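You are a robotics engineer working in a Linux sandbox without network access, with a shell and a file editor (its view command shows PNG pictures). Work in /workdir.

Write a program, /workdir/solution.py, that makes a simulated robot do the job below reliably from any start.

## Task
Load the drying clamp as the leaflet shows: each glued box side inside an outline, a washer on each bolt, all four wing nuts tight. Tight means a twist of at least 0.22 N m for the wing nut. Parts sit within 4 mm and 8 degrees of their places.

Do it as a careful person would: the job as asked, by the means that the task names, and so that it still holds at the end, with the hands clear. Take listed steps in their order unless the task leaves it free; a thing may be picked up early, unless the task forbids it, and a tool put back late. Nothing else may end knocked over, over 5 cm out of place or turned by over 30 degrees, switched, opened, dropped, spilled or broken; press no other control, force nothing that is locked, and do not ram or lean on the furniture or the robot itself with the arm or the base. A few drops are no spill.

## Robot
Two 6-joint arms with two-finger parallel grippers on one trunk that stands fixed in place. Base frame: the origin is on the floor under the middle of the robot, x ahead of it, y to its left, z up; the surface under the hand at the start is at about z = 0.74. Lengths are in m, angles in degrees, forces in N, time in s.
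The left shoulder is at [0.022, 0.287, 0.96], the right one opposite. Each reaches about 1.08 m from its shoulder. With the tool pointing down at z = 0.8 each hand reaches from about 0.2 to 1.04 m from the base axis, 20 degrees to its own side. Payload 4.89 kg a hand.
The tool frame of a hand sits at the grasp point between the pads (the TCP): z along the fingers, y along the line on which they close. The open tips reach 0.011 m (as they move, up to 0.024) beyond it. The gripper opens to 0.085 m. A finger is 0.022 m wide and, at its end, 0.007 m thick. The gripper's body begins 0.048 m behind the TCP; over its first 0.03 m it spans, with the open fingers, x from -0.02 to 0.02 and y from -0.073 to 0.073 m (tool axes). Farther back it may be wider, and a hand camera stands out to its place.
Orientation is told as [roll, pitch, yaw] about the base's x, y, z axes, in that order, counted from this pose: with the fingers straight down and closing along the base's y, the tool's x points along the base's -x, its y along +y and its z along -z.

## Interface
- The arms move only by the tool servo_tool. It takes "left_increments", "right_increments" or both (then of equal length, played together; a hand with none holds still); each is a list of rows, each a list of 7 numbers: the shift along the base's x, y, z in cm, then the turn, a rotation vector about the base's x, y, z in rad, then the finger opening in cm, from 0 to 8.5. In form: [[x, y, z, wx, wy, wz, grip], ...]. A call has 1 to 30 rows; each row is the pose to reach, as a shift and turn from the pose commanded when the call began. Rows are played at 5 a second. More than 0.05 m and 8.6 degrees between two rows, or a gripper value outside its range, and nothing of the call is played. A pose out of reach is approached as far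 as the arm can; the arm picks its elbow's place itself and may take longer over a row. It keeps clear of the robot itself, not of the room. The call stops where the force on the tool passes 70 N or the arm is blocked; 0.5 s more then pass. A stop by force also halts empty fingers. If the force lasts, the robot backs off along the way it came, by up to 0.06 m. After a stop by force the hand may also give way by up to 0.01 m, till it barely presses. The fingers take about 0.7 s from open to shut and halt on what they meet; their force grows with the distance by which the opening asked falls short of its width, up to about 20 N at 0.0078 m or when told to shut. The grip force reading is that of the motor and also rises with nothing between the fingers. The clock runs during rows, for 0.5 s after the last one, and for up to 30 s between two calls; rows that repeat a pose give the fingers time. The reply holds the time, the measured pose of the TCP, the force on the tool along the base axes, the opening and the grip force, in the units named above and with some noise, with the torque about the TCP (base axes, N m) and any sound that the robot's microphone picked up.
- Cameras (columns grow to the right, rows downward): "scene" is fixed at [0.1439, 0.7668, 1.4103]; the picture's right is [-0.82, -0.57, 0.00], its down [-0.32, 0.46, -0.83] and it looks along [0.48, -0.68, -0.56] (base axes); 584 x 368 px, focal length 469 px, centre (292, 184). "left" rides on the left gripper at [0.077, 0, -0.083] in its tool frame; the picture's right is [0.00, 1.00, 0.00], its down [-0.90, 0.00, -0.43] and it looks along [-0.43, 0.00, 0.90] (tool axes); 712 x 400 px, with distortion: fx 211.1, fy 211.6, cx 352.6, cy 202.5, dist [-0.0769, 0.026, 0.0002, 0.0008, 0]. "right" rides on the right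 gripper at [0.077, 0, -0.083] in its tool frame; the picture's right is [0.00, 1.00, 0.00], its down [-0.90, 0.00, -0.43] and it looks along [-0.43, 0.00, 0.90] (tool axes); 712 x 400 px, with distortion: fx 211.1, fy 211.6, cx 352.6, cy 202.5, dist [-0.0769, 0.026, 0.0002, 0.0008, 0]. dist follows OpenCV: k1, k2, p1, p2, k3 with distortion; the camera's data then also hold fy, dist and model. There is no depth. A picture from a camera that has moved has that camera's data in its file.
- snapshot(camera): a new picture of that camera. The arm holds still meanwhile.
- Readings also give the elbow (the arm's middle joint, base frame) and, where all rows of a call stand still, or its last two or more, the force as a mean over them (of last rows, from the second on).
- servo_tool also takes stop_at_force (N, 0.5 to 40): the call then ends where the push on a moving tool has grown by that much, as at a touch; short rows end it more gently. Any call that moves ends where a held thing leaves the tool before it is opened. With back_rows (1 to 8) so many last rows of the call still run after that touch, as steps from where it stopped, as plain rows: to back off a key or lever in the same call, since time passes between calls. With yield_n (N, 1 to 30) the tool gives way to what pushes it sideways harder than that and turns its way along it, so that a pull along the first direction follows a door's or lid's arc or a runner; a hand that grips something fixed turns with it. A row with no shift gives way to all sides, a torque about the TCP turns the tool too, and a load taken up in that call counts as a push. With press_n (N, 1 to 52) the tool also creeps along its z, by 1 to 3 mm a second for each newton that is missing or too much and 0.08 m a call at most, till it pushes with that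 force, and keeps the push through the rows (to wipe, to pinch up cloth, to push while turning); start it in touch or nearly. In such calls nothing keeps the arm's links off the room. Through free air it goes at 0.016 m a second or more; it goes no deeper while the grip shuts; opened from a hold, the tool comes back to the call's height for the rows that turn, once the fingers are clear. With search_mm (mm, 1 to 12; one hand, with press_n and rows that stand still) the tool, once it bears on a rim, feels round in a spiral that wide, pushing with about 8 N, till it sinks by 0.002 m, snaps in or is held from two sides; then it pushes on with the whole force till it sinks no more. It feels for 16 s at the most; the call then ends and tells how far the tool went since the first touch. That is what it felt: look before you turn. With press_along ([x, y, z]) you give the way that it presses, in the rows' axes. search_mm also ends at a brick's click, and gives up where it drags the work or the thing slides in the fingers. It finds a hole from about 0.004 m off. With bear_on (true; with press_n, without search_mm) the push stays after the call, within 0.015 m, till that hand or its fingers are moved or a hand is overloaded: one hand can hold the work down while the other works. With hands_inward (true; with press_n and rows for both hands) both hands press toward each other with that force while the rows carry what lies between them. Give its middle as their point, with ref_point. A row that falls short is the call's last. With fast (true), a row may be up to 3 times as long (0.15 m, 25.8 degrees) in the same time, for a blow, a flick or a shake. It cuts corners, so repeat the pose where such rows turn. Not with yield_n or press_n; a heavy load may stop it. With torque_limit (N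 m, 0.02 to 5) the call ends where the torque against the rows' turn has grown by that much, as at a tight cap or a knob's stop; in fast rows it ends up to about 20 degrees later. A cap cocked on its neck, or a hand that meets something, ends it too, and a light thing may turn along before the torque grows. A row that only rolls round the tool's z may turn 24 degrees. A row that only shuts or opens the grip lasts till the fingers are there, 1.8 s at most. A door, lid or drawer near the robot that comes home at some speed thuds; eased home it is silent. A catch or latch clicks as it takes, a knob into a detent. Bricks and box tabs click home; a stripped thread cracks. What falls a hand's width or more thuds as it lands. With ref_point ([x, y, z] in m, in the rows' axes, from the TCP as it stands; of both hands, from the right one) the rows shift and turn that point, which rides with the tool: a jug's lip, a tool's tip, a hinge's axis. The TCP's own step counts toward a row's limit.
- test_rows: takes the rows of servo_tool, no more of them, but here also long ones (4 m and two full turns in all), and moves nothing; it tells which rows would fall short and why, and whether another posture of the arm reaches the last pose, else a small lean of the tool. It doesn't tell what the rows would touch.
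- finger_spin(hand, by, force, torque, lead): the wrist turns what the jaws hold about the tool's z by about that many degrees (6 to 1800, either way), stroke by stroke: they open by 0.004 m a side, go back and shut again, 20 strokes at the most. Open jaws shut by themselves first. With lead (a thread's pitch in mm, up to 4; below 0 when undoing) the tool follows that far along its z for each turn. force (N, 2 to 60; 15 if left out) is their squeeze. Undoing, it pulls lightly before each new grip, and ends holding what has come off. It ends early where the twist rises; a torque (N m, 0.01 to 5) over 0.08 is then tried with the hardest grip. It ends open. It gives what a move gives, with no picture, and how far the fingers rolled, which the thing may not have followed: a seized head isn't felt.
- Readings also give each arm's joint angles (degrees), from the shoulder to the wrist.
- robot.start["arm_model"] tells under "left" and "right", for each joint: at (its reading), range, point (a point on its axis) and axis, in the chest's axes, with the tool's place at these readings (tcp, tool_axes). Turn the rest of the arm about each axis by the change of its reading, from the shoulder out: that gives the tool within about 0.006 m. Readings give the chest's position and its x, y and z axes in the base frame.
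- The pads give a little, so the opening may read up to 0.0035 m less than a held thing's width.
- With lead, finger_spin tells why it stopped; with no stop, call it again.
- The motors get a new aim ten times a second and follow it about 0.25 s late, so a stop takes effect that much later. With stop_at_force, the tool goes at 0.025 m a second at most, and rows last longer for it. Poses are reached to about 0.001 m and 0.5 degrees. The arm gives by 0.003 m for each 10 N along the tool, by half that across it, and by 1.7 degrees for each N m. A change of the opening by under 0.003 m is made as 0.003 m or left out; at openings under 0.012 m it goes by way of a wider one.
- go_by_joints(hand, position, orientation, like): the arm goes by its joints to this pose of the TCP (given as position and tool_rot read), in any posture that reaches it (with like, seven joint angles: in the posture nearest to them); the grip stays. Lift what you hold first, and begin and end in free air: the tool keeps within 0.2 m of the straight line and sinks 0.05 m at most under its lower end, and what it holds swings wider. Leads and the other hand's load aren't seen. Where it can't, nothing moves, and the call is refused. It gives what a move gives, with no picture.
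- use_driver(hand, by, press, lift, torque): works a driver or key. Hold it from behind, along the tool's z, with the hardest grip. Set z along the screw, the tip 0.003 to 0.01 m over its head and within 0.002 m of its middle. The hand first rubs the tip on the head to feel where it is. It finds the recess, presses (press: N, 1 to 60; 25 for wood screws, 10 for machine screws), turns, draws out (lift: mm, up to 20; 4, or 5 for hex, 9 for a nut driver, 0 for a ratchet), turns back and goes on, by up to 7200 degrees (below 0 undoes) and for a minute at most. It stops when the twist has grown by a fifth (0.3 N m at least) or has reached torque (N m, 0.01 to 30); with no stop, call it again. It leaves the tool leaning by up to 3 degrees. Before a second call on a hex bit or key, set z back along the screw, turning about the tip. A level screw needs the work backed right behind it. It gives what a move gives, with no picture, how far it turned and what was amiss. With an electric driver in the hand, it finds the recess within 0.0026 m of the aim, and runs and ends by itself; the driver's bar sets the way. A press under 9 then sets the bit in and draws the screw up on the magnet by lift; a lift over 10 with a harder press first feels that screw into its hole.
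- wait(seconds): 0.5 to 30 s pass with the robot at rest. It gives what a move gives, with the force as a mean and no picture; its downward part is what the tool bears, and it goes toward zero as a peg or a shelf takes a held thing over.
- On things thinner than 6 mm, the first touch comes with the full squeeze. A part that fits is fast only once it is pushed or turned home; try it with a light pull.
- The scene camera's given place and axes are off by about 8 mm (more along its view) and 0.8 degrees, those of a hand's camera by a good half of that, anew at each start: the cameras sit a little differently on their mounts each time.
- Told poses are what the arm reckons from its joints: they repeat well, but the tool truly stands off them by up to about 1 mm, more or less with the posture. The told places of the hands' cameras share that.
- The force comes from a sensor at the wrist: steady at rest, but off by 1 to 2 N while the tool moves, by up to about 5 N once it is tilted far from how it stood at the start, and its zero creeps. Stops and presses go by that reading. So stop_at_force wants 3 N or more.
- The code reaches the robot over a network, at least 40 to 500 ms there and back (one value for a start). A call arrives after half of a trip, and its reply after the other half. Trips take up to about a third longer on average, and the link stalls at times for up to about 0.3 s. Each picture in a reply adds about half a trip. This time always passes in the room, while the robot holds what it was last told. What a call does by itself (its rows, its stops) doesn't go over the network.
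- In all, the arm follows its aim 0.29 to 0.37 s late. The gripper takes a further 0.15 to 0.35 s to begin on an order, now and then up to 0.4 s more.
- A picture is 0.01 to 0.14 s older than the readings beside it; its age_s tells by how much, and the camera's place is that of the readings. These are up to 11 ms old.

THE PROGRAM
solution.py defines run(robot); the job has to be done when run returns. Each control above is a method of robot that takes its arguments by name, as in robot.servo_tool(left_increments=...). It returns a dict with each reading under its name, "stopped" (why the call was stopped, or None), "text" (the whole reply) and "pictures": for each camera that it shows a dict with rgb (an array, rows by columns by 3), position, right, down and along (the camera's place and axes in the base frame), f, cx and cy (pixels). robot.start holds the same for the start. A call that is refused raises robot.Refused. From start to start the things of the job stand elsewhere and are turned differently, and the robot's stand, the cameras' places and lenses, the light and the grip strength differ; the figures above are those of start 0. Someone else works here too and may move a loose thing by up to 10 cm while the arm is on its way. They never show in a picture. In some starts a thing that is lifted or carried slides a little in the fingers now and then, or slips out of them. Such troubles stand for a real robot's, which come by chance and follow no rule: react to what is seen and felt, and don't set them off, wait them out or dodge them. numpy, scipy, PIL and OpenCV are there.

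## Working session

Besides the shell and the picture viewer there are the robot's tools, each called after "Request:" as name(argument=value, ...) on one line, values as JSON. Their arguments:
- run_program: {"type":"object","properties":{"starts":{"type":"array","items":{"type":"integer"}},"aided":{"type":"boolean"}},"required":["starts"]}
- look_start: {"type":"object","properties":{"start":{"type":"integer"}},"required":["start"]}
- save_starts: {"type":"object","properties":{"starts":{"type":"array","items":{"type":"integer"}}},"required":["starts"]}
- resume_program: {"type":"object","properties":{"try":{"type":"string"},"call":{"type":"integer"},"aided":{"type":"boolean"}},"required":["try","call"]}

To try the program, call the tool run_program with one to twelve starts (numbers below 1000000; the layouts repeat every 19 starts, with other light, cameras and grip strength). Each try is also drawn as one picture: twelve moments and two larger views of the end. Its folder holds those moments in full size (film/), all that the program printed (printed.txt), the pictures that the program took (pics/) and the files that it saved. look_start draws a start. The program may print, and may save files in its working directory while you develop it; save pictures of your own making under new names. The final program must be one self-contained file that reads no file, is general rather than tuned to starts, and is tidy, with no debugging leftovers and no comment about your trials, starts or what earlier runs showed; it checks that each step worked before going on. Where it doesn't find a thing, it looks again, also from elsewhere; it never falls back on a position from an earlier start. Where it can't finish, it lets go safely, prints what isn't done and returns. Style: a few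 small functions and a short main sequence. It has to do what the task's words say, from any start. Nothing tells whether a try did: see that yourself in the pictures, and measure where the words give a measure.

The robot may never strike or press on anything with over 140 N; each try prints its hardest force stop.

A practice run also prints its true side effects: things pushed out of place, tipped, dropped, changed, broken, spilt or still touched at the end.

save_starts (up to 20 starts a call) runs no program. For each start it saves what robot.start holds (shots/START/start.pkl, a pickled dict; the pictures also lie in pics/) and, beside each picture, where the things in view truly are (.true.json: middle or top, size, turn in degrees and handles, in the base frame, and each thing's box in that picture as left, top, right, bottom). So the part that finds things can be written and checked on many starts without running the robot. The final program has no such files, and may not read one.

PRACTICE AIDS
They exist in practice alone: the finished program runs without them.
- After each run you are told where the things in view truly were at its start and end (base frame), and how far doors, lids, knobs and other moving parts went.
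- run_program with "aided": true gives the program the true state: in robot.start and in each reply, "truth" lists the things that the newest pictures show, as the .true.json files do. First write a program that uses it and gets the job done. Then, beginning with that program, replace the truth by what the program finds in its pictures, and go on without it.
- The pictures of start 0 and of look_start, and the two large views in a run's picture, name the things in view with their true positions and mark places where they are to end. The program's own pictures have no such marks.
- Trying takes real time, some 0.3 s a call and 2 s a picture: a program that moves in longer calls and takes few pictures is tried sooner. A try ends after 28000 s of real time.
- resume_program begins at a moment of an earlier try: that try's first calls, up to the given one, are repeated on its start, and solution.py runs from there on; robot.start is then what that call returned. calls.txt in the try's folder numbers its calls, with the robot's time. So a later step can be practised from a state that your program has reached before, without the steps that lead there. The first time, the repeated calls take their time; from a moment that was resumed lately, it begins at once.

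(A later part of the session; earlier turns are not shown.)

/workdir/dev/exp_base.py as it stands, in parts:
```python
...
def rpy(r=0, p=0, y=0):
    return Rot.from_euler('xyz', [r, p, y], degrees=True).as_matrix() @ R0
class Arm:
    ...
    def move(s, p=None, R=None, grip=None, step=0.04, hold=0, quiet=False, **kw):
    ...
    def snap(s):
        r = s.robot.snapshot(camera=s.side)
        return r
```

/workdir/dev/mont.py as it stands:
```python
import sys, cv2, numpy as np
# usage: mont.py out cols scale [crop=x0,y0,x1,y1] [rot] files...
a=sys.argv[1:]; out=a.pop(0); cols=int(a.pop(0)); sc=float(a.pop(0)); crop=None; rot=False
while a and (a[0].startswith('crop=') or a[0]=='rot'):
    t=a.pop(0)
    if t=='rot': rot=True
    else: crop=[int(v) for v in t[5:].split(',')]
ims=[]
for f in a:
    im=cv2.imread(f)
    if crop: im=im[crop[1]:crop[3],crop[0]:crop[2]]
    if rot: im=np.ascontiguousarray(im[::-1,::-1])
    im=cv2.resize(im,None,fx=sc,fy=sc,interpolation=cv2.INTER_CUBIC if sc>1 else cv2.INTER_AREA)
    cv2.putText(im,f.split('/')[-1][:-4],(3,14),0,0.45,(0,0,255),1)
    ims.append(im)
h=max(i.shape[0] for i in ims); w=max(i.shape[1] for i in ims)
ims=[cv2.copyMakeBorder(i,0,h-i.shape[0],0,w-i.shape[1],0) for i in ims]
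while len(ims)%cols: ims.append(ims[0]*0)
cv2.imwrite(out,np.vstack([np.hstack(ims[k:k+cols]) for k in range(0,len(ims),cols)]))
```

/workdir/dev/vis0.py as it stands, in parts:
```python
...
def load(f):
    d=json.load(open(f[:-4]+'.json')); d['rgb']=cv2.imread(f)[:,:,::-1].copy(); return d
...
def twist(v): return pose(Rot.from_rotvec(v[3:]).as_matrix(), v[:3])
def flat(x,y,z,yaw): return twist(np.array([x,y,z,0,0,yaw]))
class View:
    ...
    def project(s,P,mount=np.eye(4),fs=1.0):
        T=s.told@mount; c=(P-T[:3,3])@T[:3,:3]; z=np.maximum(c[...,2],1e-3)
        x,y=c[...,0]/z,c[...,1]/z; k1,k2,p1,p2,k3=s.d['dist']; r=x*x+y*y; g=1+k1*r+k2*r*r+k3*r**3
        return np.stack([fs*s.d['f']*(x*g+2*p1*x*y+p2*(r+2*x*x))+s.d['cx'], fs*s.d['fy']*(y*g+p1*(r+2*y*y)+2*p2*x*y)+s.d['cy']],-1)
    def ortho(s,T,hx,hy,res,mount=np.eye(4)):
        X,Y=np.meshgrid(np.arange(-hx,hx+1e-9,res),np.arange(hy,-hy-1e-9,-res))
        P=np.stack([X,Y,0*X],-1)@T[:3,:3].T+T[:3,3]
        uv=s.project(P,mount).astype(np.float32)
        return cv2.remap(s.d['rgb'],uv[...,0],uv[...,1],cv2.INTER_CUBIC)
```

View /workdir/v/a.png

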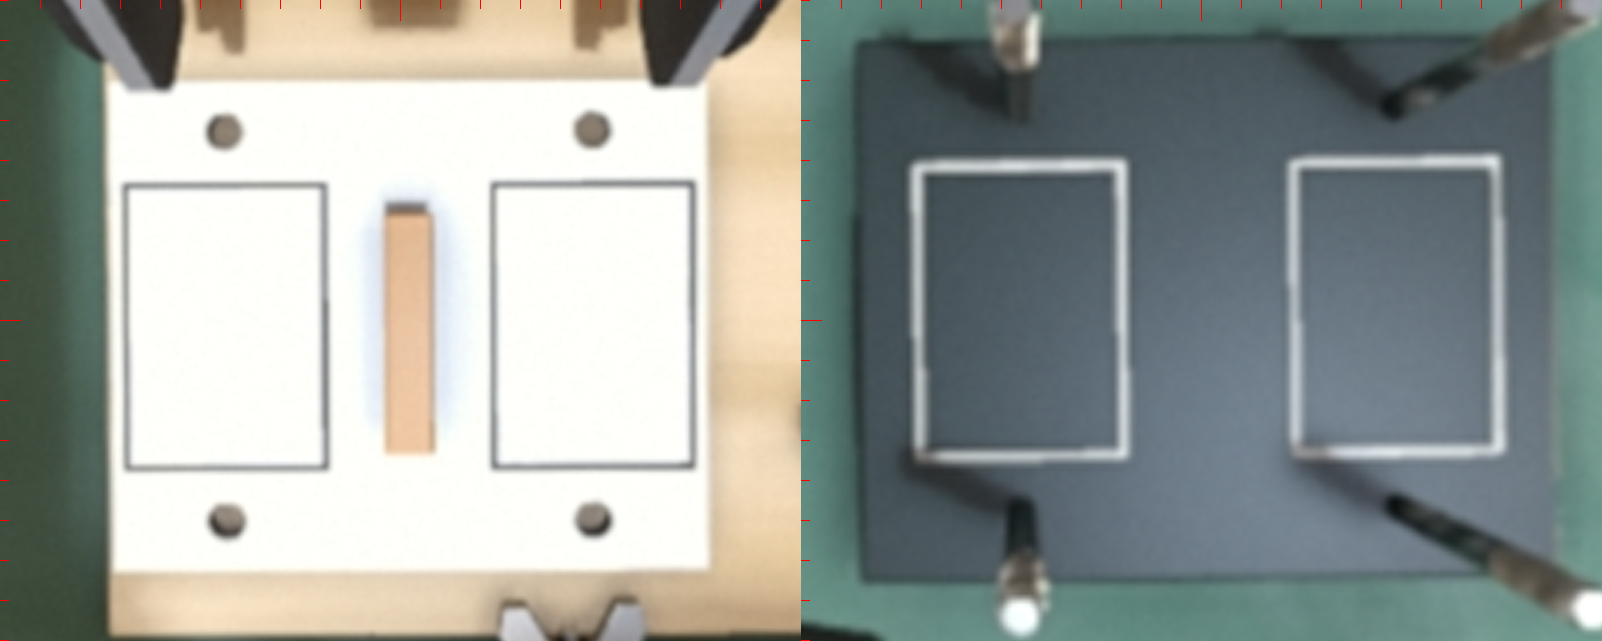

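View /workdir/v/b.png

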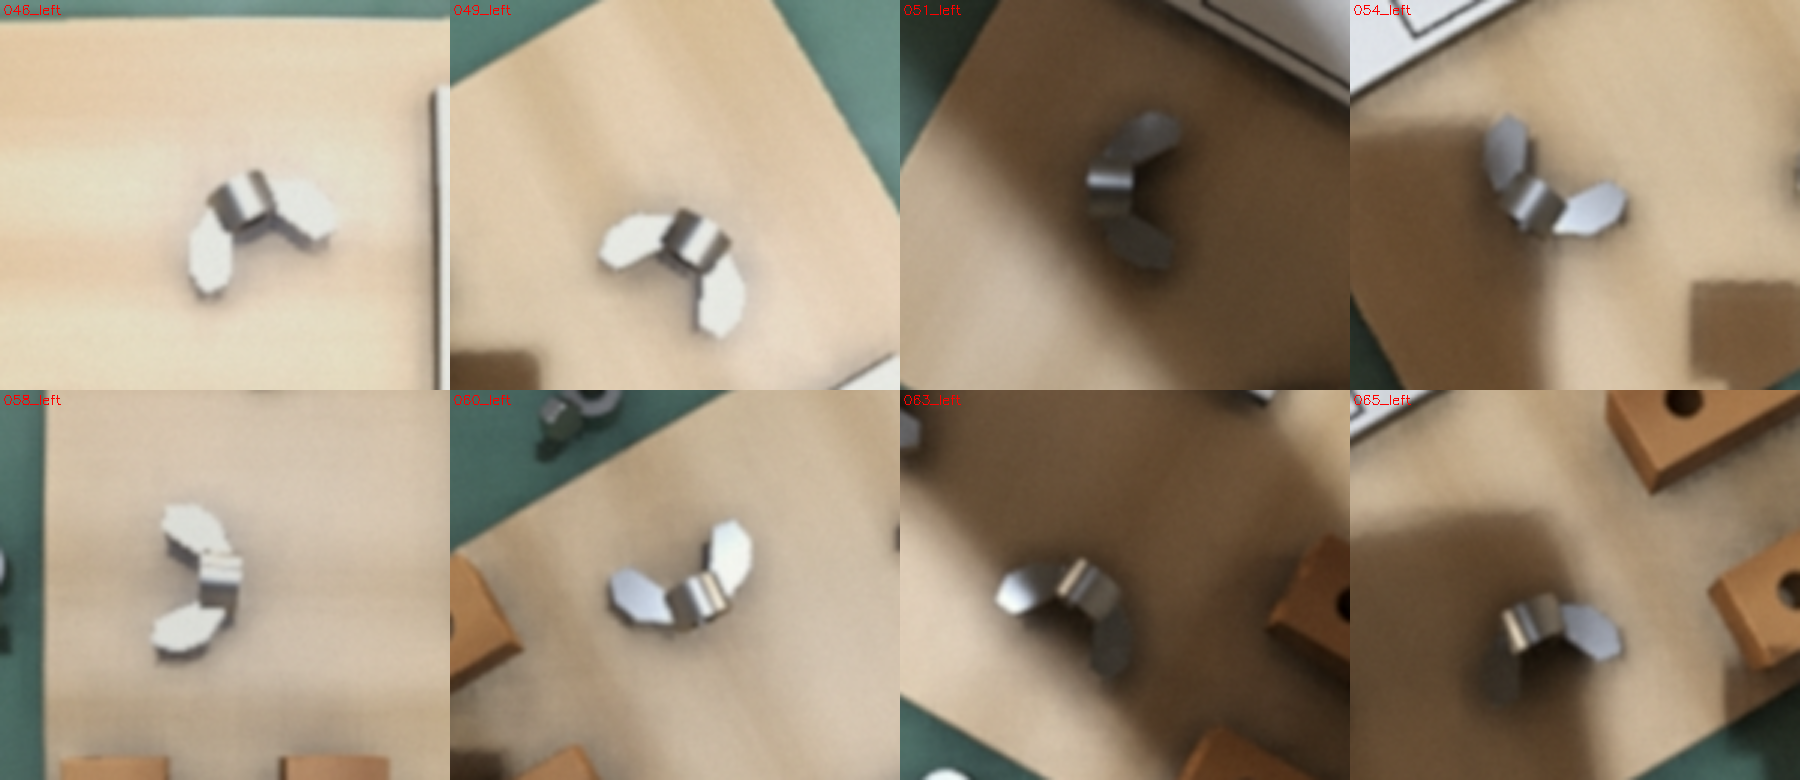

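```bash
cd /workdir/dev; cat > ba0.py <<'EOF'
from vis0 import *
from scipy.optimize import least_squares
from scipy.ndimage import map_coordinates, gaussian_filter1d
P='../runs/004_start0/pics/'
def rect(cx,cy,hx,hy,z,n=10,m=.85):
    t=np.linspace(-m,m,n); o=np.ones(n); pts=[];nr=[]
    for s in (1,-1):
        pts+= [np.c_[cx+s*hx*o,cy+hy*t,z*o], np.c_[cx+hx*t,cy+s*hy*o,z*o]]
        nr+=[np.c_[s*o,0*o,0*o],np.c_[0*o,s*o,0*o]]
    return np.vstack(pts),np.vstack(nr)
def circ(cx,cy,r,z,n=12):
    a=np.arange(n)*2*np.pi/n; nr=np.c_[np.cos(a),np.sin(a),0*a]
    return nr*r+[cx,cy,z],nr
def caul(g):
    a,hx,hy,bx,by,r,ex,ey=g
    L=[(*rect(s*a,0,hx,hy,0),2) for s in(1,-1)]+[(*circ(s*bx,t*by,r,0),1) for s in(1,-1) for t in (1,-1)]+[(*rect(0,0,ex,ey,0),-1)]
    return np.vstack([l[0] for l in L]),np.vstack([l[1] for l in L]),np.concatenate([[l[2]]*len(l[0]) for l in L])
def base(g):
    a,hx,hy,ex,ey=g
    L=[(*rect(s*a,0,hx,hy,0),-2) for s in(1,-1)]+[(*rect(0,0,ex,ey,0),1)]
    return np.vstack([l[0] for l in L]),np.vstack([l[1] for l in L]),np.concatenate([[l[2]]*len(l[0]) for l in L])
def match(v,W,N,kind,mount,rad,fs):
    uv=v.project(W,mount,fs); tg=np.cross([0,0,1],N)
    t=v.project(W+tg*1e-4,mount,fs)-uv; t/=np.linalg.norm(t,axis=1)[:,None]; n=np.c_[t[:,1],-t[:,0]]
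    n*=np.sign(((v.project(W+N*1e-4,mount,fs)-uv)*n).sum(1))[:,None]
    s=np.arange(-rad-3,rad+3.01,.25); g=v.rgb.mean(2)
    prof=0
    for k in(-1,0,1):
        q=uv[:,None]+k*t[:,None]+s[None,:,None]*n[:,None]; prof=prof+map_coordinates(g,[q[...,1],q[...,0]],order=1)/3
    d1=gaussian_filter1d(prof,3,axis=1,order=1)*4; d2=gaussian_filter1d(prof,4,axis=1,order=2)*16
    resp=np.where(abs(kind)[:,None]==1,d1,d2)*np.sign(kind)[:,None]
    resp=resp[:,12:-12]; s=s[12:-12]; i=resp.argmax(1); ok=(i>0)&(i<len(s)-1); i=i.clip(1,len(s)-2); r=np.arange(len(i))
    a,b,c=resp[r,i-1],resp[r,i],resp[r,i+1]; off=s[i]+.25*.5*(a-c)/np.minimum(a-2*b+c,-1e-9)
    ok&=(b>3)&(uv[:,0]>5)&(uv[:,0]<706)&(uv[:,1]>5)&(uv[:,1]<228)
    return uv+off[:,None]*n,n,ok
def solve(files,model,g0,T0,m0=np.zeros(6),freef=False,rads=(12,8,5,3,2,2)):
    V=[View(load(P+f+'.png')) for f in files]
    x=np.r_[m0,np.zeros(6),0,np.array(g0)]
    def world(x):
        Pm,N,k=model(x[13:]); T=T0@twist(x[6:12]); return Pm@T[:3,:3].T+T[:3,3],N@T[:3,:3].T,k
    for rad in rads:
        W,N,k=world(x); M=[match(v,W,N,k,twist(x[:6]),rad,1+x[12]) for v in V]
        def res(x,split=False):
            W,_,_=world(x); mt=twist(x[:6])
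            r=[(((v.project(W,mt,1+x[12])-q)*n).sum(1))[ok] for v,(q,n,ok) in zip(V,M)]
            if split: return r
            return np.concatenate(r+[x[:3]/.01,x[3:6]/.02,x[9:11]/.003,[x[12]/(0.05 if freef else 1e-5)],(x[13:]-g0)/(.0002 if rad>4 else .01)])
        x=least_squares(res,x,loss='cauchy',f_scale=rad/6,x_scale=1e-3).x
    print('mount mm',(x[:3]*1e3).round(2),'deg',np.degrees(x[3:6]).round(3),'f',x[12].round(4))
    T=T0@twist(x[6:12]); print(' pose',T[:3,3].round(4),Rot.from_matrix(T[:3,:3]).as_euler('xyz',True).round(2),'geom',(x[13:]*1e3).round(2))
    print(' med',[round(float(np.median(abs(r))),2) for r in res(x,True)])
    return x
if __name__=='__main__':
  gc=[.047,.026,.037,.047,.05,.005,.078,.064]; gb=[.047,.026,.037,.09,.07]
  for ff in (False,True):
    x=solve([f'{i:03d}_left' for i in (3,6,8,10,13,15,18,20,22,25)],caul,gc,flat(.603,.34,.751,-np.pi/2),freef=ff)
    solve([f'{i:03d}_left' for i in (28,31,33,35,38,40,43)],base,gb,flat(.678,.011,.75,np.pi),x[:6],freef=ff)
    x=solve([f'{i:03d}_right' for i in (72,74,76,79,81,84,86,89)],caul,gc,flat(.771,-.22,.751,-np.pi/2),freef=ff)
    solve([f'{i:03d}_right' for i in (92,94,97,99,102,104,106)],base,gb,flat(.678,.011,.75,np.pi),x[:6],freef=ff)
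EOF
python3 ba0.py
```

```text
mount mm [ 0.68  3.61 -7.75] deg [0.201 0.295 0.067] f 0.0
 pose [0.6032 0.3394 0.7517] [ 8.000e-02  6.000e-02 -8.975e+01] geom [47.86 25.93 36.9  47.87 50.85  4.61 77.91 63.92]
 med [0.12, 0.14, 0.1, 0.09, 0.11, 0.19, 0.09, 0.11, 0.11, 0.24]
mount mm [ 0.46  3.44 -8.29] deg [0.103 0.329 0.204] f -0.0
 pose [0.6784 0.0102 0.754 ] [-0.000e+00  5.000e-02 -1.796e+02] geom [47.93 25.98 36.94 88.84 69.64]
 med [0.08, 0.09, 0.07, 0.08, 0.07, 0.06, 0.09]
mount mm [-0.86 -1.37 -6.84] deg [-0.167 -0.454 -0.407] f 0.0
 pose [ 0.771  -0.2188  0.7531] [ 1.300e-01  6.000e-02 -8.961e+01] geom [47.85 25.9  36.88 47.83 50.84  4.75 77.76 63.9 ]
 med [0.09, 0.13, 0.12, 0.16, 0.13, 0.09, 0.09, 0.19]
mount mm [-0.09 -2.94 -4.54] deg [-0.451 -0.741  0.05 ] f 0.0
 pose [0.6777 0.0121 0.7545] [  -0.      0.31 -179.88] geom [47.48 25.73 36.58 88.03 68.87]
 med [0.09, 0.23, 0.07, 0.15, 0.13, 0.07, 0.1]
mount mm [ 0.68  3.55 -7.67] deg [0.222 0.293 0.072] f 0.0034
 pose [0.6033 0.3394 0.7517] [ 7.000e-02  6.000e-02 -8.976e+01] geom [47.7  25.84 36.77 47.7  50.68  4.59 77.66 63.7 ]
 med [0.11, 0.14, 0.09, 0.09, 0.11, 0.18, 0.1, 0.11, 0.1, 0.24]
mount mm [ 0.45  3.52 -8.32] deg [0.095 0.334 0.19 ] f -0.0023
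 pose [0.6784 0.0102 0.7541] [-0.0000e+00  6.0000e-02 -1.7958e+02] geom [48.03 26.04 37.02 89.04 69.8 ]
 med [0.08, 0.09, 0.07, 0.09, 0.07, 0.06, 0.09]
mount mm [-0.86 -1.39 -6.79] deg [-0.139 -0.453 -0.41 ] f 0.0035
 pose [ 0.771  -0.2188  0.7531] [ 1.200e-01  6.000e-02 -8.961e+01] geom [47.68 25.82 36.76 47.66 50.66  4.73 77.5  63.68]
 med [0.09, 0.13, 0.13, 0.17, 0.13, 0.08, 0.09, 0.18]
mount mm [-0.06 -3.04 -4.45] deg [-0.435 -0.75   0.067] f 0.0034
 pose [0.6777 0.0121 0.7545] [  -0.      0.29 -179.9 ] geom [47.32 25.64 36.45 87.7  68.63]
 med [0.08, 0.22, 0.08, 0.15, 0.14, 0.07, 0.08]
```

```bash
cd /workdir/dev; cat > t2.py <<'EOF'
from vis0 import *
P='../runs/004_start0/pics/'
m=twist(np.r_[np.array([0.68,3.61,-7.75])*1e-3,np.radians([0.201,0.295,0.067])])
def grid(im,hx,hy,res):
    im=np.ascontiguousarray(im[:,:,::-1])
    for k in range(-9,10):
        x=int(round((hx+k*0.005)/res)); y=int(round((hy-k*0.005)/res))
        cv2.line(im,(x,0),(x,8 if k else 20),(0,0,255),1); cv2.line(im,(0,y),(8 if k else 20,y),(0,0,255),1)
        for j in range(-9,10): cv2.circle(im,(x,int(round((hy-j*0.005)/res))),1,(0,0,255),-1)
    return im
rows=[]
rows.append(np.hstack([grid(View(load(P+f'{i:03d}_left.png')).ortho(flat(.575,.215,.7572,np.radians(-116)),.027,.02,.00012,m),.027,.02,.00012) for i in (46,49,54,58)]))
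rows.append(np.hstack([grid(View(load(P+f'{i:03d}_left.png')).ortho(flat(.65,.186,.7572,np.radians(-96)),.027,.02,.00012,m),.027,.02,.00012) for i in (58,60,63,46)]))
rows.append(np.hstack([grid(View(load(P+f'{i:03d}_left.png')).ortho(flat(.645,.124,.751,np.radians(-158)),.027,.02,.00012,m),.027,.02,.00012) for i in (58,60,63,31)]))
cv2.imwrite('../v/a.png',np.vstack(rows))
EOF
python3 t2.py; cd ..; grep -h -o '{"name": "wing nut[^}]*}' -r shots runs | head
```

```text
(no output)
```

View /workdir/v/a.png

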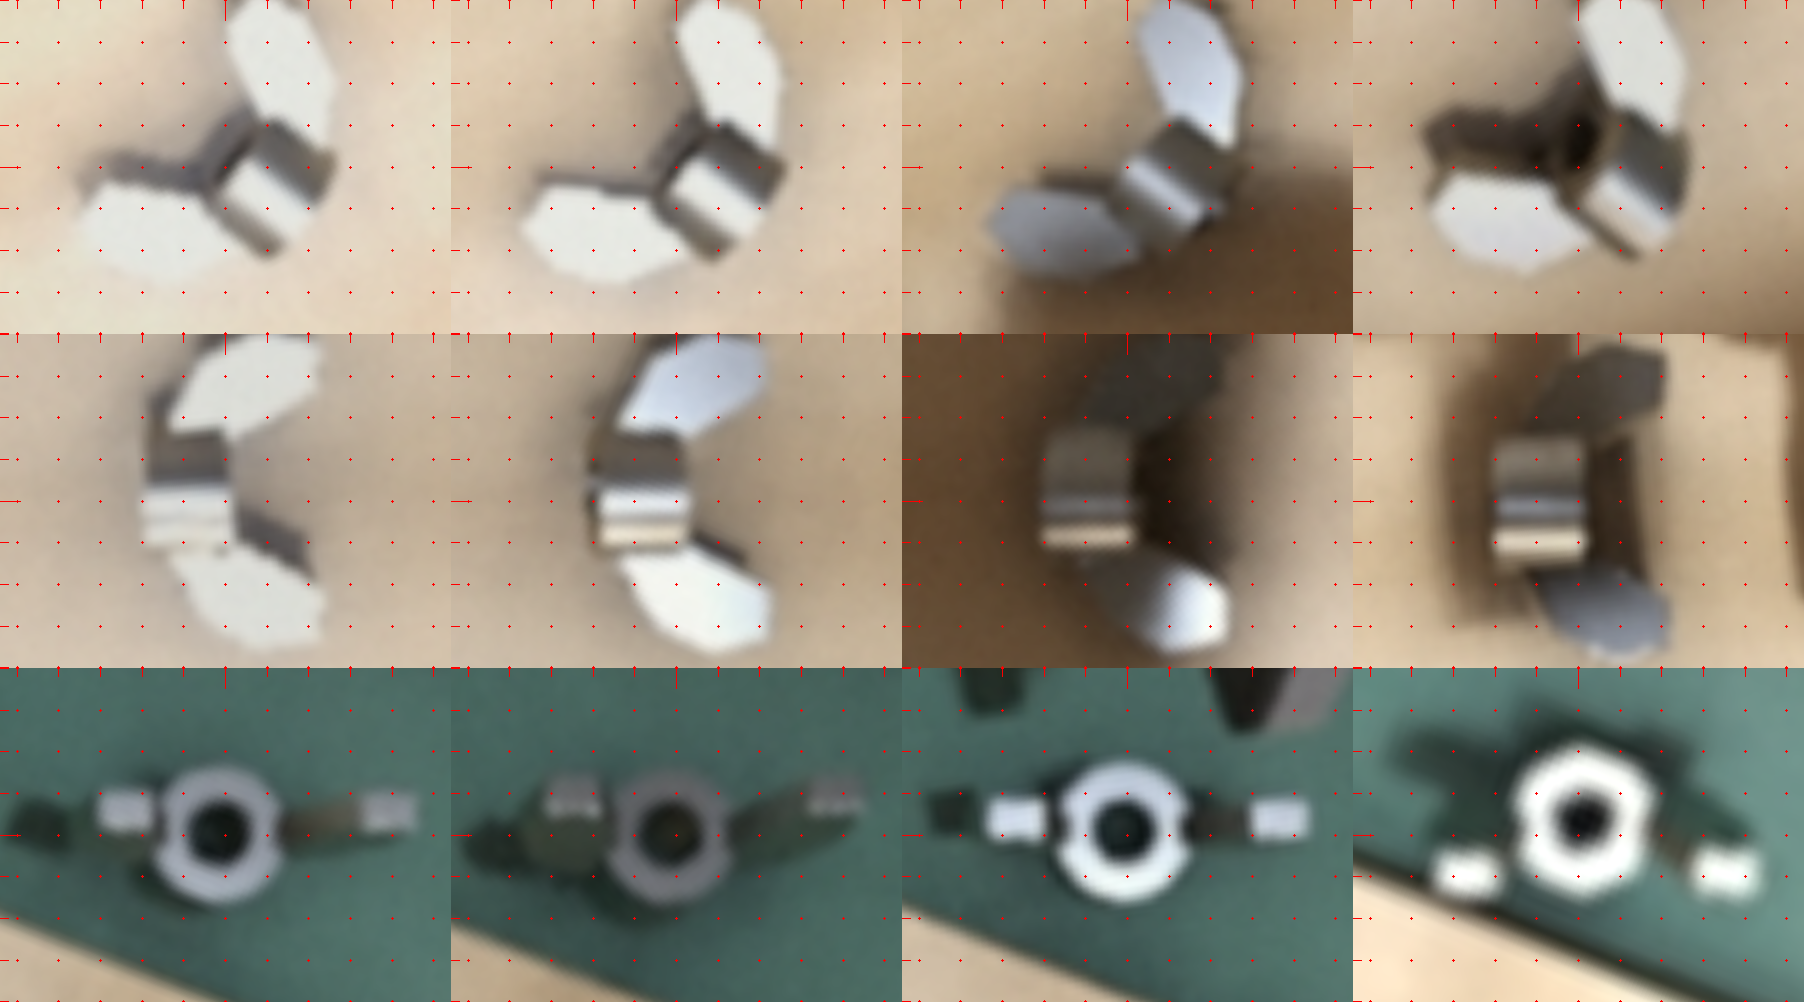

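```bash
cd /workdir
cat dev/exp_base.py > solution.py; cat >> solution.py <<'EOF'
def tip(w): return np.sqrt(.05715**2-(w/2-.005)**2)-.0318
def tr(r, name):
    return [(t['centre'], t['size'], t['yaw'], t['tilt']) for t in r.get('truth', []) if name in t['name']]
def run(robot):
    L, Rr = Arm(robot, 'left'), Arm(robot, 'right')
    Rr.move([0.35, -0.5, 0.9], rpy(0, 0, -90)); Rr.snap()
    ax = np.array([np.cos(np.radians(26)), np.sin(np.radians(26)), 0])
    g = np.array([0.575, 0.215, 0.754]) + ax*0.004
    R = rpy(0, 0, 26-180)
    p = g + ax*0.003; p[2] = 0.746+0.0015+tip(0.038)
    L.move([0.58, 0.22, 0.9], rpy(0,0,-60))
    L.move(p+[0,0,0.05], R, grip=5.2, hold=2); r = L.snap(); print([t['name'][-4:] for t in r['truth']], tr(r,'nut'))
    L.move(p, hold=1); L.move(grip=0, hold=3); L.snap()
    L.move(p+[0,0,0.05], hold=1); r = L.snap(); print(tr(r,'nut'))
    gl = R.T @ (g-p)
    L.move([0.45, 0.2, 0.85], rpy(0, 0, -90))
    R2 = rpy(0, -68, -90)
    q = np.array([0.45, 0.2, 0.74+0.0165]) - R2 @ gl
    L.move(q+[0,0,0.03], R2, hold=1); r = L.snap(); print(tr(r,'nut'), r['text']); robot.snapshot(camera='scene')
    L.move(q-[0,0,0.003], step=0.002, stop_at_force=3); print(q)
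    L.move(grip=5.5, hold=4); r = L.snap(); print(tr(r,'nut'))
    L.move(L.cp+[0,0,0.05]); L.move([0.48,0.2,0.82], rpy(0,0,0), hold=1); r = L.snap(); r = robot.snapshot(camera='scene'); print(tr(r,'nut'))
    # base: loose?
    L.move([0.45,0.3,0.95])
    Rr.move([0.5,-0.2,0.9], rpy(0,0,0), grip=0)
    Rr.move([0.56,0.011,0.80]); Rr.move([0.56,0.011,0.768], hold=1)
    for k in range(8):
        Rr.move([0.573+0.001*k,0.011,0.768], hold=2)
    Rr.move([0.55,0.011,0.80]); Rr.move([0.6,0.011,0.9]); r = Rr.snap(); print(tr(r,'base'))
EOF
```

```text
(no output)
```

Request:
run_program(starts=[0], aided=true)

```text
start 0: the program ran to its end; ended at 48 s after 36 calls; force stops 1, the hardest at 70 N; side effects: none; picture: runs/005_start0/film.png
truly, at the start (base frame, m): drying clamp base middle [0.678, 0.011, 0.788], turned -180.0 degrees; glued box side middle [0.655, -0.161, 0.752], turned -10.0 degrees; glued box side middle [0.575, -0.361, 0.752], turned -157.0 degrees; white caul middle [0.797, 0.398, 0.754], turned 33.0 degrees; glued box side middle [0.651, -0.278, 0.752], turned -90.0 degrees; glued box side middle [0.556, -0.278, 0.752], turned -90.0 degrees; white caul middle [0.603, 0.34, 0.754], turned -90.0 degrees; glued box side middle [0.666, -0.385, 0.752], turned 88.0 degrees; glued box side middle [0.499, -0.437, 0.749], turned 2.0 degrees; white caul middle [0.771, -0.22, 0.754], turned -90.0 degrees; beech batten middle [0.763, 0.22, 0.755], turned -90.0 degrees; beech batten middle [0.763, 0.164, 0.755], turned -90.0 degrees; washer middle [0.748, -0.34, 0.755], turned -90.0 degrees; washer middle [0.748, -0.392, 0.755], turned -90.0 degrees; washer middle [0.803, -0.34, 0.755], turned -90.0 degrees; washer middle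 [0.803, -0.392, 0.755], turned -90.0 degrees
truly, at the end (base frame, m): drying clamp base middle [0.678, 0.011, 0.788], turned -180.0 degrees; glued box side middle [0.655, -0.161, 0.752], turned -10.0 degrees; glued box side middle [0.575, -0.361, 0.752], turned -157.0 degrees; white caul middle [0.797, 0.398, 0.754], turned 33.0 degrees; glued box side middle [0.651, -0.278, 0.752], turned -90.0 degrees; glued box side middle [0.556, -0.278, 0.752], turned -90.0 degrees; white caul middle [0.603, 0.34, 0.754], turned -90.0 degrees; glued box side middle [0.666, -0.385, 0.752], turned 88.0 degrees; glued box side middle [0.499, -0.437, 0.749], turned 2.0 degrees; white caul middle [0.771, -0.22, 0.754], turned -90.0 degrees; beech batten middle [0.763, 0.22, 0.755], turned -90.0 degrees; beech batten middle [0.763, 0.164, 0.755], turned -90.0 degrees; washer middle [0.748, -0.34, 0.755], turned -90.0 degrees; washer middle [0.748, -0.392, 0.755], turned -90.0 degrees; washer middle [0.803, -0.34, 0.755], turned -90.0 degrees; washer middle [0.803, -0.392, 0.755], turned -90.0 degrees
.7903] [-0.1, -67.9, -89.8] w 0.0388 f [-0.2 -0.6  7.4] None []
[([0.65, 0.186, 0.754], [0.039, 0.015, 0.021], -6.0, 90)] taken
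left t 19.9 cmd [0.45   0.217  0.7571] got [0.4502 0.2174 0.7876] [-1.0, -66.4, -88.6] w 0.0388 f [ 7.2 -3.3 -2.5] stopped in row 4 (left hand): the force on the tool passed its limit at 70 N (the readings are from after the stop); the commanded pose is now the measured one []
[0.45       0.21698672 0.76012748]
left t 22.7 cmd [0.4502 0.2174 0.7876] got [0.4504 0.2184 0.7893] [-0.2, -65.6, -89.3] w 0.0556 f [1.3 0.3 0.6] None []
[([0.65, 0.186, 0.754], [0.039, 0.015, 0.021], -6.0, 90)]
left t 23.8 cmd [0.4502 0.2174 0.8376] got [0.4506 0.2174 0.8382] [-0.9, -66.9, -88.7] w 0.0556 f [1.8 0.2 0.4] None []
left t 27.5 cmd [0.48 0.2  0.82] got [0.4801 0.2002 0.8207] [0.1, -0.9, -0.5] w 0.0556 f [ 0.   0.1 -0.2] None []
[]
left t 29.3 cmd [0.45 0.3  0.95] got [0.4502 0.3003 0.9503] [-0.2, -0.7, 0.0] w 0.0556 f [-0.4  0.3 -0.5] None []
right t 32.6 cmd [ 0.5 -0.2  0.9] got [ 0.4999 -0.1996  0.8999] [0.1, 0.1, 0.0] w 0.0 f [-0.2  0.  -0.1] None []
right t 34.8 cmd [0.56  0.011 0.8  ] got [0.5595 0.0113 0.8003] [0.1, 0.1, -0.1] w 0.0 f [ 0.3  0.1 -0.2] None []
right t 35.9 cmd [0.56  0.011 0.768] got [0.5598 0.0115 0.7683] [0.2, 0.0, -0.1] w 0.0 f [ 0.2 -0.1  0. ] None []
right t 37.1 cmd [0.573 0.011 0.768] got [0.5732 0.0114 0.7684] [0.2, 0.0, -0.1] w 0.0 f [-0.2 -0.1  0.4] None []
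right t 38.4 cmd [0.574 0.011 0.768] got [0.5736 0.0107 0.7684] [0.2, 0.0, -0.1] w 0.0 f [0.3 0.1 0.5] None []
right t 39.6 cmd [0.575 0.011 0.768] got [0.5745 0.011  0.7682] [0.2, 0.0, -0.1] w 0.0 f [-0.4 -0.1  0.4] None []
right t 40.9 cmd [0.576 0.011 0.768] got [0.5757 0.0109 0.7683] [0.2, 0.0, -0.1] w 0.0 f [0.1 0.2 0.3] None []
right t 42.2 cmd [0.577 0.011 0.768] got [0.5769 0.0116 0.7683] [0.2, 0.0, -0.1] w 0.0 f [0.4 0.2 0.3] None []
right t 43.5 cmd [0.578 0.011 0.768] got [0.5774 0.0111 0.7684] [0.1, 0.2, -0.1] w 0.0 f [-2.3 -0.3  0.9] None []
right t 44.7 cmd [0.579 0.011 0.768] got [0.5774 0.0111 0.7684] [0.2, 0.2, 0.0] w 0.0 f [-3.1  0.8  1. ] None []
right t 46.0 cmd [0.58  0.011 0.768] got [0.5773 0.0112 0.7685] [0.1, 0.3, -0.1] w 0.0 f [-5.7 -0.9  1.9] None []
right t 47.1 cmd [0.55  0.011 0.8  ] got [0.5498 0.0115 0.8   ] [0.2, -0.1, -0.1] w 0.0 f [ 0.5 -0.2 -0.4] None []
right t 48.3 cmd [0.6   0.011 0.9  ] got [0.5994 0.0108 0.9004] [0.2, 0.1, -0.1] w 0.0 f [-0.2  0.3 -0.1] None []
[([0.678, 0.011, 0.788], [0.18, 0.14, 0.097], -180.0, 0)]
```

```bash
cd /workdir; P=runs/005_start0; cut -c1-220 $P/printed.txt | head -16; ls $P/pics/*.png $P/film | xargs -n1 basename | tr '\n' ' '; python3 dev/mont.py v/a.png 3 1 crop=60,0,660,330 $(ls $P/pics/*.png | tail -n +5 | head -9)
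```

```text
right t 3.1 cmd [ 0.35 -0.5   0.9 ] got [ 0.3499 -0.4998  0.8998] [0.2, 0.3, -90.2] w 0.0851 f [ 0.2 -0.1  0. ] None []
left t 5.4 cmd [0.58 0.22 0.9 ] got [0.5799 0.2202 0.9003] [-0.1, -0.4, -60.0] w 0.0851 f [ 0.1 -0.1  0. ] None []
left t 8.9 cmd [0.5813 0.2181 0.8211] got [0.5817 0.2179 0.8212] [0.1, -0.1, -154.0] w 0.0525 f [ 0.  -0.3  0.1] None []
['base', 'side', 'side', 'caul', 'side', 'side', 'caul', 'side', 'side', 'caul', 'tten', 'tten', 'sher', 'sher', 'sher', ' nut'] [([0.65, 0.186, 0.754], [0.039, 0.015, 0.021], -6.0, 90)]
left t 10.3 cmd [0.5813 0.2181 0.7711] got [0.5816 0.2177 0.7711] [0.0, -0.1, -154.0] w 0.0525 f [-0.2  0.   0.3] None []
left t 12.1 cmd [0.5813 0.2181 0.7711] got [0.5816 0.2177 0.7711] [0.1, -0.1, -154.0] w 0.0388 f [-0.2 -0.2  0.3] None []
left t 13.5 cmd [0.5813 0.2181 0.8211] got [0.5814 0.2176 0.8212] [0.1, -0.1, -154.0] w 0.0388 f [ 0.4  0.1 -0.8] None []
[([0.65, 0.186, 0.754], [0.039, 0.015, 0.021], -6.0, 90)]
left t 15.8 cmd [0.45 0.2  0.85] got [0.4496 0.2002 0.8501] [-0.3, -0.1, -90.1] w 0.0388 f [0.3 0.1 0. ] None []
left t 18.5 cmd [0.45   0.217  0.7901] got [0.4498 0.2161 0.7903] [-0.1, -67.9, -89.8] w 0.0388 f [-0.2 -0.6  7.4] None []
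[([0.65, 0.186, 0.754], [0.039, 0.015, 0.021], -6.0, 90)] taken
left t 19.9 cmd [0.45   0.217  0.7571] got [0.4502 0.2174 0.7876] [-1.0, -66.4, -88.6] w 0.0388 f [ 7.2 -3.3 -2.5] stopped in row 4 (left hand): the force on the tool passed its limit at 70 N (the readings are from after
[0.45       0.21698672 0.76012748]
left t 22.7 cmd [0.4502 0.2174 0.7876] got [0.4504 0.2184 0.7893] [-0.2, -65.6, -89.3] w 0.0556 f [1.3 0.3 0.6] None []
[([0.65, 0.186, 0.754], [0.039, 0.015, 0.021], -6.0, 90)]
left t 23.8 cmd [0.4502 0.2174 0.8376] got [0.4506 0.2174 0.8382] [-0.9, -66.9, -88.7] w 0.0556 f [1.8 0.2 0.4] None []
000_left.png 000_right.png 000_scene.png 002_right.png 006_left.png 010_left.png 012_left.png 016_left.png 017_scene.png 020_left.png 024_left.png 025_scene.png 043_right.png film: 00_0s.png 01_5s.png 02_12s.png 03_19s.png 04_19s.png 05_24s.png 06_24s.png 07_28s.png 08_35s.png 09_41s.png 10_46s.png 11_48s.png 
```

View /workdir/v/a.png

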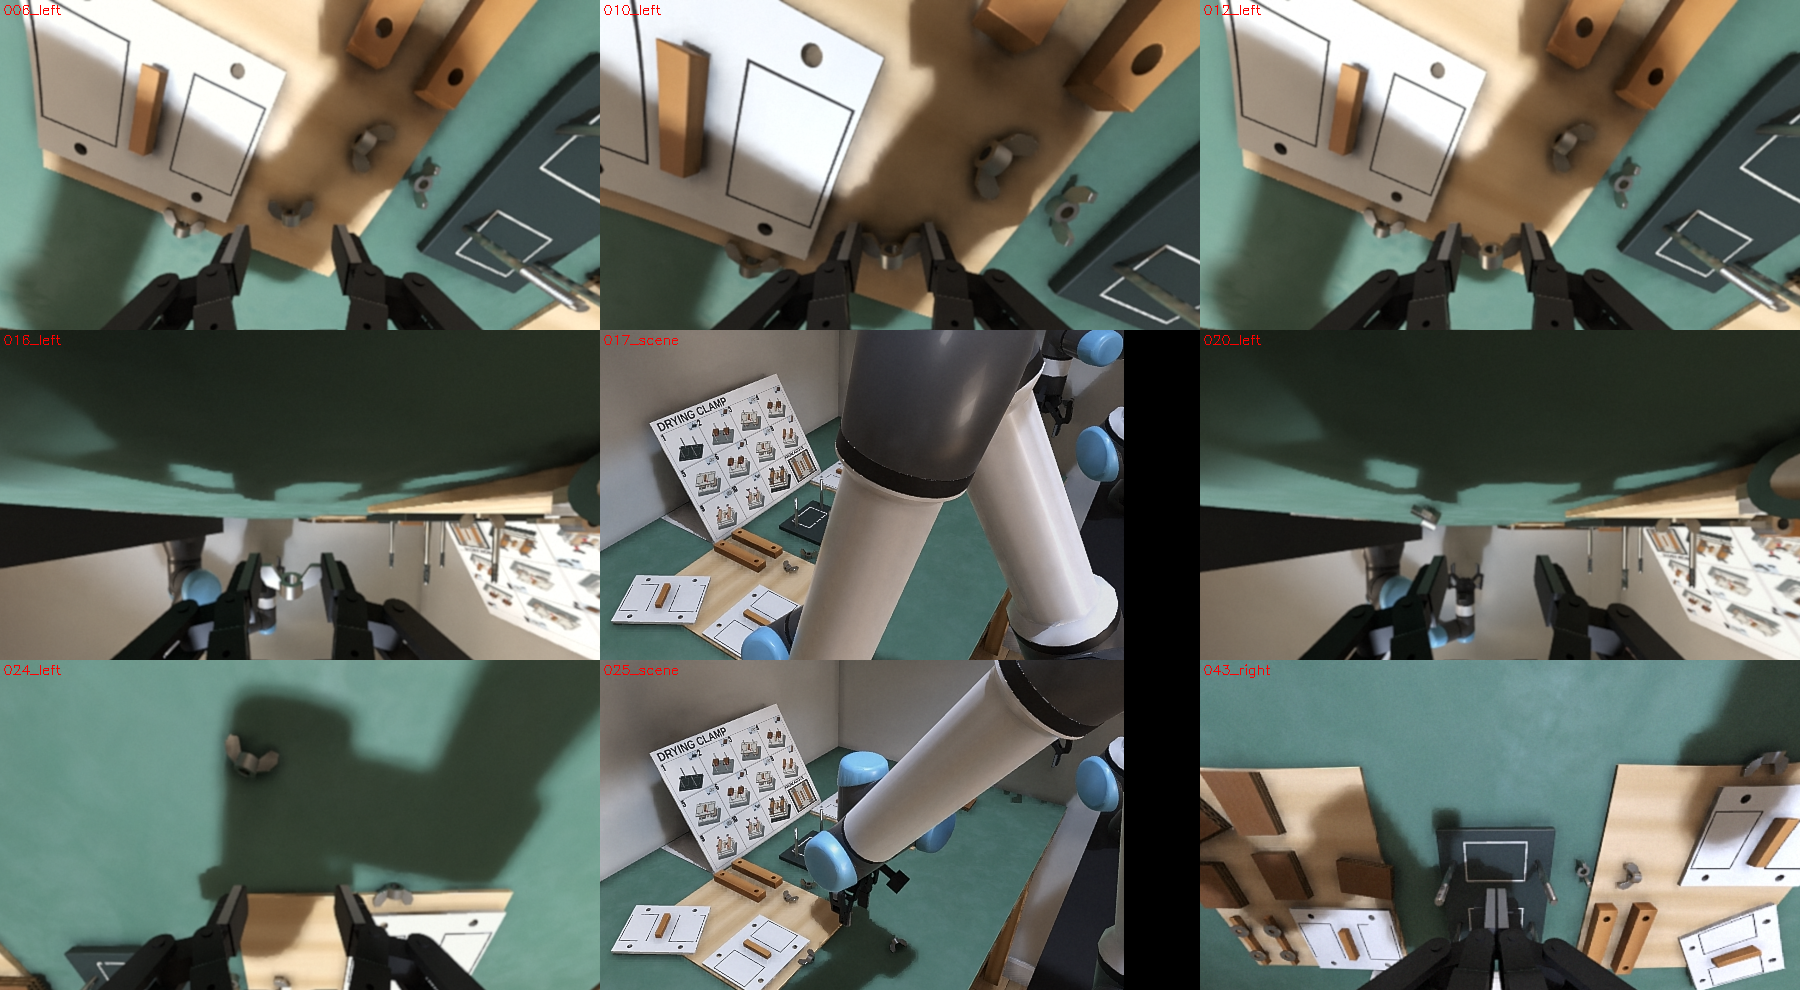

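```bash
cd /workdir
cat dev/exp_base.py > solution.py; cat >> solution.py <<'EOF'
def tip(w): return np.sqrt(.05715**2-(w/2-.005)**2)-.0318
def tr(r, name):
    return [(t['centre'], t['size'], t['yaw'], t['tilt']) for t in r.get('truth', []) if name in t['name']]
def run(robot):
    L, Rr = Arm(robot, 'left'), Arm(robot, 'right')
    ax = np.array([np.cos(np.radians(26)), np.sin(np.radians(26)), 0])
    g = np.array([0.575, 0.215, 0.754]) + ax*0.004
    R = rpy(0, 0, 26-180)
    p = g + ax*0.003; p[2] = 0.746+0.0015+tip(0.038)
    L.move([0.58, 0.22, 0.9], rpy(0,0,-60))
    L.move(p+[0,0,0.05], R, grip=5.2, hold=2)
    L.move(p, hold=1); L.move(grip=0, hold=3)
    L.move(p+[0,0,0.05], hold=1)
    gl = R.T @ (g-p)
    L.move([0.42, 0.2, 0.85], rpy(0, 0, 70))
    R2 = rpy(0, 68, 70)
    q = np.array([0.42, 0.2, 0.74+0.0165]) - R2 @ gl
    L.move(q+[0,0,0.02], R2, hold=1); r = L.snap(); print(r['text']); robot.snapshot(camera='scene')
    r = L.move(q-[0,0,0.003], step=0.002, stop_at_force=3); print(q, r['text'])
    L.move(grip=5.5, hold=4); r = L.snap(); print(tr(r,'nut'))
    L.move(L.cp+[0,0,0.05]); L.move([0.45,0.2,0.80], rpy(0,0,0), hold=1); r = L.snap()
    L.move([0.47,0.2,0.79], rpy(0,20,0), hold=1); r = L.snap()
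    L.move([0.42,0.25,0.79], rpy(0,20,90), hold=1); r = L.snap()
    # base: loose?
    L.move([0.45,0.3,0.95])
    Rr.move([0.5,-0.2,0.9], rpy(0,0,0), grip=0)
    Rr.move([0.56,0.011,0.80]); Rr.move([0.56,0.011,0.768], hold=1)
    for k in range(8):
        Rr.move([0.578+0.002*k,0.011,0.768], hold=2)
        if np.linalg.norm(Rr.f) > 30: break
    Rr.move([0.55,0.011,0.80]); Rr.move([0.6,0.011,0.9]); r = Rr.snap(); print(tr(r,'base'))
EOF
```

```text
(no output)
```

Request:
run_program(starts=[0], aided=true)

```text
start 0: the program ran to its end; ended at 44 s after 34 calls; force stops 0; side effects: none; picture: runs/006_start0/film.png
truly, at the start (base frame, m): drying clamp base middle [0.678, 0.011, 0.788], turned -180.0 degrees; glued box side middle [0.655, -0.161, 0.752], turned -10.0 degrees; glued box side middle [0.575, -0.361, 0.752], turned -157.0 degrees; white caul middle [0.797, 0.398, 0.754], turned 33.0 degrees; glued box side middle [0.651, -0.278, 0.752], turned -90.0 degrees; glued box side middle [0.556, -0.278, 0.752], turned -90.0 degrees; white caul middle [0.603, 0.34, 0.754], turned -90.0 degrees; glued box side middle [0.666, -0.385, 0.752], turned 88.0 degrees; glued box side middle [0.499, -0.437, 0.749], turned 2.0 degrees; white caul middle [0.771, -0.22, 0.754], turned -90.0 degrees; beech batten middle [0.763, 0.22, 0.755], turned -90.0 degrees; beech batten middle [0.763, 0.164, 0.755], turned -90.0 degrees; washer middle [0.748, -0.34, 0.755], turned -90.0 degrees; washer middle [0.748, -0.392, 0.755], turned -90.0 degrees; washer middle [0.803, -0.34, 0.755], turned -90.0 degrees; washer middle [0.803, -0.392, 0.755], turned -90.0 degrees
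truly, at the end (base frame, m): drying clamp base middle [0.687, 0.011, 0.788], turned -180.0 degrees; glued box side middle [0.655, -0.161, 0.752], turned -10.0 degrees; glued box side middle [0.575, -0.361, 0.752], turned -157.0 degrees; white caul middle [0.797, 0.398, 0.754], turned 33.0 degrees; glued box side middle [0.651, -0.278, 0.752], turned -90.0 degrees; glued box side middle [0.556, -0.278, 0.752], turned -90.0 degrees; white caul middle [0.603, 0.34, 0.754], turned -90.0 degrees; glued box side middle [0.666, -0.385, 0.752], turned 88.0 degrees; glued box side middle [0.499, -0.437, 0.749], turned 2.0 degrees; white caul middle [0.771, -0.22, 0.754], turned -90.0 degrees; beech batten middle [0.763, 0.22, 0.755], turned -90.0 degrees; beech batten middle [0.763, 0.164, 0.755], turned -90.0 degrees; washer middle [0.748, -0.34, 0.755], turned -90.0 degrees; washer middle [0.748, -0.392, 0.755], turned -90.0 degrees; washer middle [0.803, -0.34, 0.755], turned -90.0 degrees; washer middle [0.803, -0.392, 0.755], turned -90.0 degrees
, 0.0, 115.6, 102.0, 90.0, -12.3]
right_elbow: [-0.0371, -0.392, 1.3731]
left joints allow a turn about the tool's z of: [0.0, -350.0]
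chest position: [0.0002, 0.0001, 0.9601]
chest axes: [[1.0, 0.0, 0.0], [0.0, 1.0, 0.0], [0.0, 0.0, 1.0]]
left t 18.0 cmd [0.425  0.2139 0.7627] got [0.5447 0.2115 0.8034] [1.0, -0.3, 176.3] w 0.0556 f [ 0.1 -0.2  0.4] None []
[]
left t 19.2 cmd [0.425  0.2139 0.8127] got [0.5443 0.2115 0.8534] [1.0, -0.3, 176.3] w 0.0556 f [ 0.5  0.1 -0.6] None []
left t 20.1 cmd [0.45 0.2  0.8 ] got [0.5447 0.2099 0.8535] [-0.1, 0.5, 175.9] w 0.0556 f [-0.3  0.1 -0.5] None []
left t 21.5 cmd [0.47 0.2  0.79] got [0.5585 0.2074 0.8466] [0.6, -12.7, 176.8] w 0.0556 f [-0.1 -0.5  0.3] None []
left t 24.8 cmd [0.42 0.25 0.79] got [0.5078 0.2578 0.846 ] [0.4, -12.9, -93.2] w 0.0556 f [0.  0.  0.1] None []
left t 26.6 cmd [0.45 0.3  0.95] got [0.5379 0.3081 1.0062] [0.4, -12.9, -93.3] w 0.0556 f [ 0.1  0.1 -0.4] None []
right t 28.6 cmd [ 0.5 -0.2  0.9] got [ 0.4997 -0.1999  0.9002] [-0.2, 0.1, -0.1] w 0.0 f [ 0.  -0.4  0. ] None []
right t 30.8 cmd [0.56  0.011 0.8  ] got [0.5595 0.011  0.7994] [0.0, 0.1, -0.1] w 0.0 f [ 0.1 -0.2  0.2] None []
right t 31.9 cmd [0.56  0.011 0.768] got [0.5593 0.0108 0.7678] [0.1, 0.1, -0.1] w 0.0 f [-0.2  0.4  0.3] None []
right t 33.1 cmd [0.578 0.011 0.768] got [0.5772 0.0108 0.768 ] [0.0, 0.1, -0.1] w 0.0 f [-2.7 -0.5  0.2] None []
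right t 34.4 cmd [0.58  0.011 0.768] got [0.5773 0.0108 0.768 ] [0.0, 0.3, -0.1] w 0.0 f [-7.3 -0.8  1.7] None []
right t 35.7 cmd [0.582 0.011 0.768] got [0.5774 0.0108 0.768 ] [-0.1, 0.6, -0.1] w 0.0 f [-13.7  -2.6   3.3] None []
right t 37.0 cmd [0.584 0.011 0.768] got [0.5774 0.0108 0.7681] [-0.1, 0.8, -0.1] w 0.0 f [-17.8  -2.6   4. ] None []
right t 38.2 cmd [0.586 0.011 0.768] got [0.5806 0.0114 0.768 ] [0.0, 0.7, 0.0] w 0.0 f [-16.1  -0.4   2.9] None []
right t 39.5 cmd [0.588 0.011 0.768] got [0.5831 0.0116 0.768 ] [0.0, 0.6, 0.0] w 0.0 f [-14.5  -0.8   3.1] None []
right t 40.8 cmd [0.59  0.011 0.768] got [0.5839 0.0113 0.7679] [0.0, 0.7, 0.0] w 0.0 f [-17.1  -0.4   4.3] None []
right t 42.0 cmd [0.592 0.011 0.768] got [0.5861 0.0116 0.7677] [0.0, 0.7, 0.0] w 0.0 f [-16.1  -0.2   3. ] None []
right t 43.1 cmd [0.55  0.011 0.8  ] got [0.5497 0.011  0.7996] [0.1, -0.1, -0.1] w 0.0 f [0.7 0.2 0.2] None []
right t 44.4 cmd [0.6   0.011 0.9  ] got [0.5994 0.0107 0.9003] [0.1, 0.1, -0.1] w 0.0 f [ 0.2 -0.2  0.2] None []
[([0.687, 0.011, 0.788], [0.18, 0.14, 0.097], -180.0, 0)]
```

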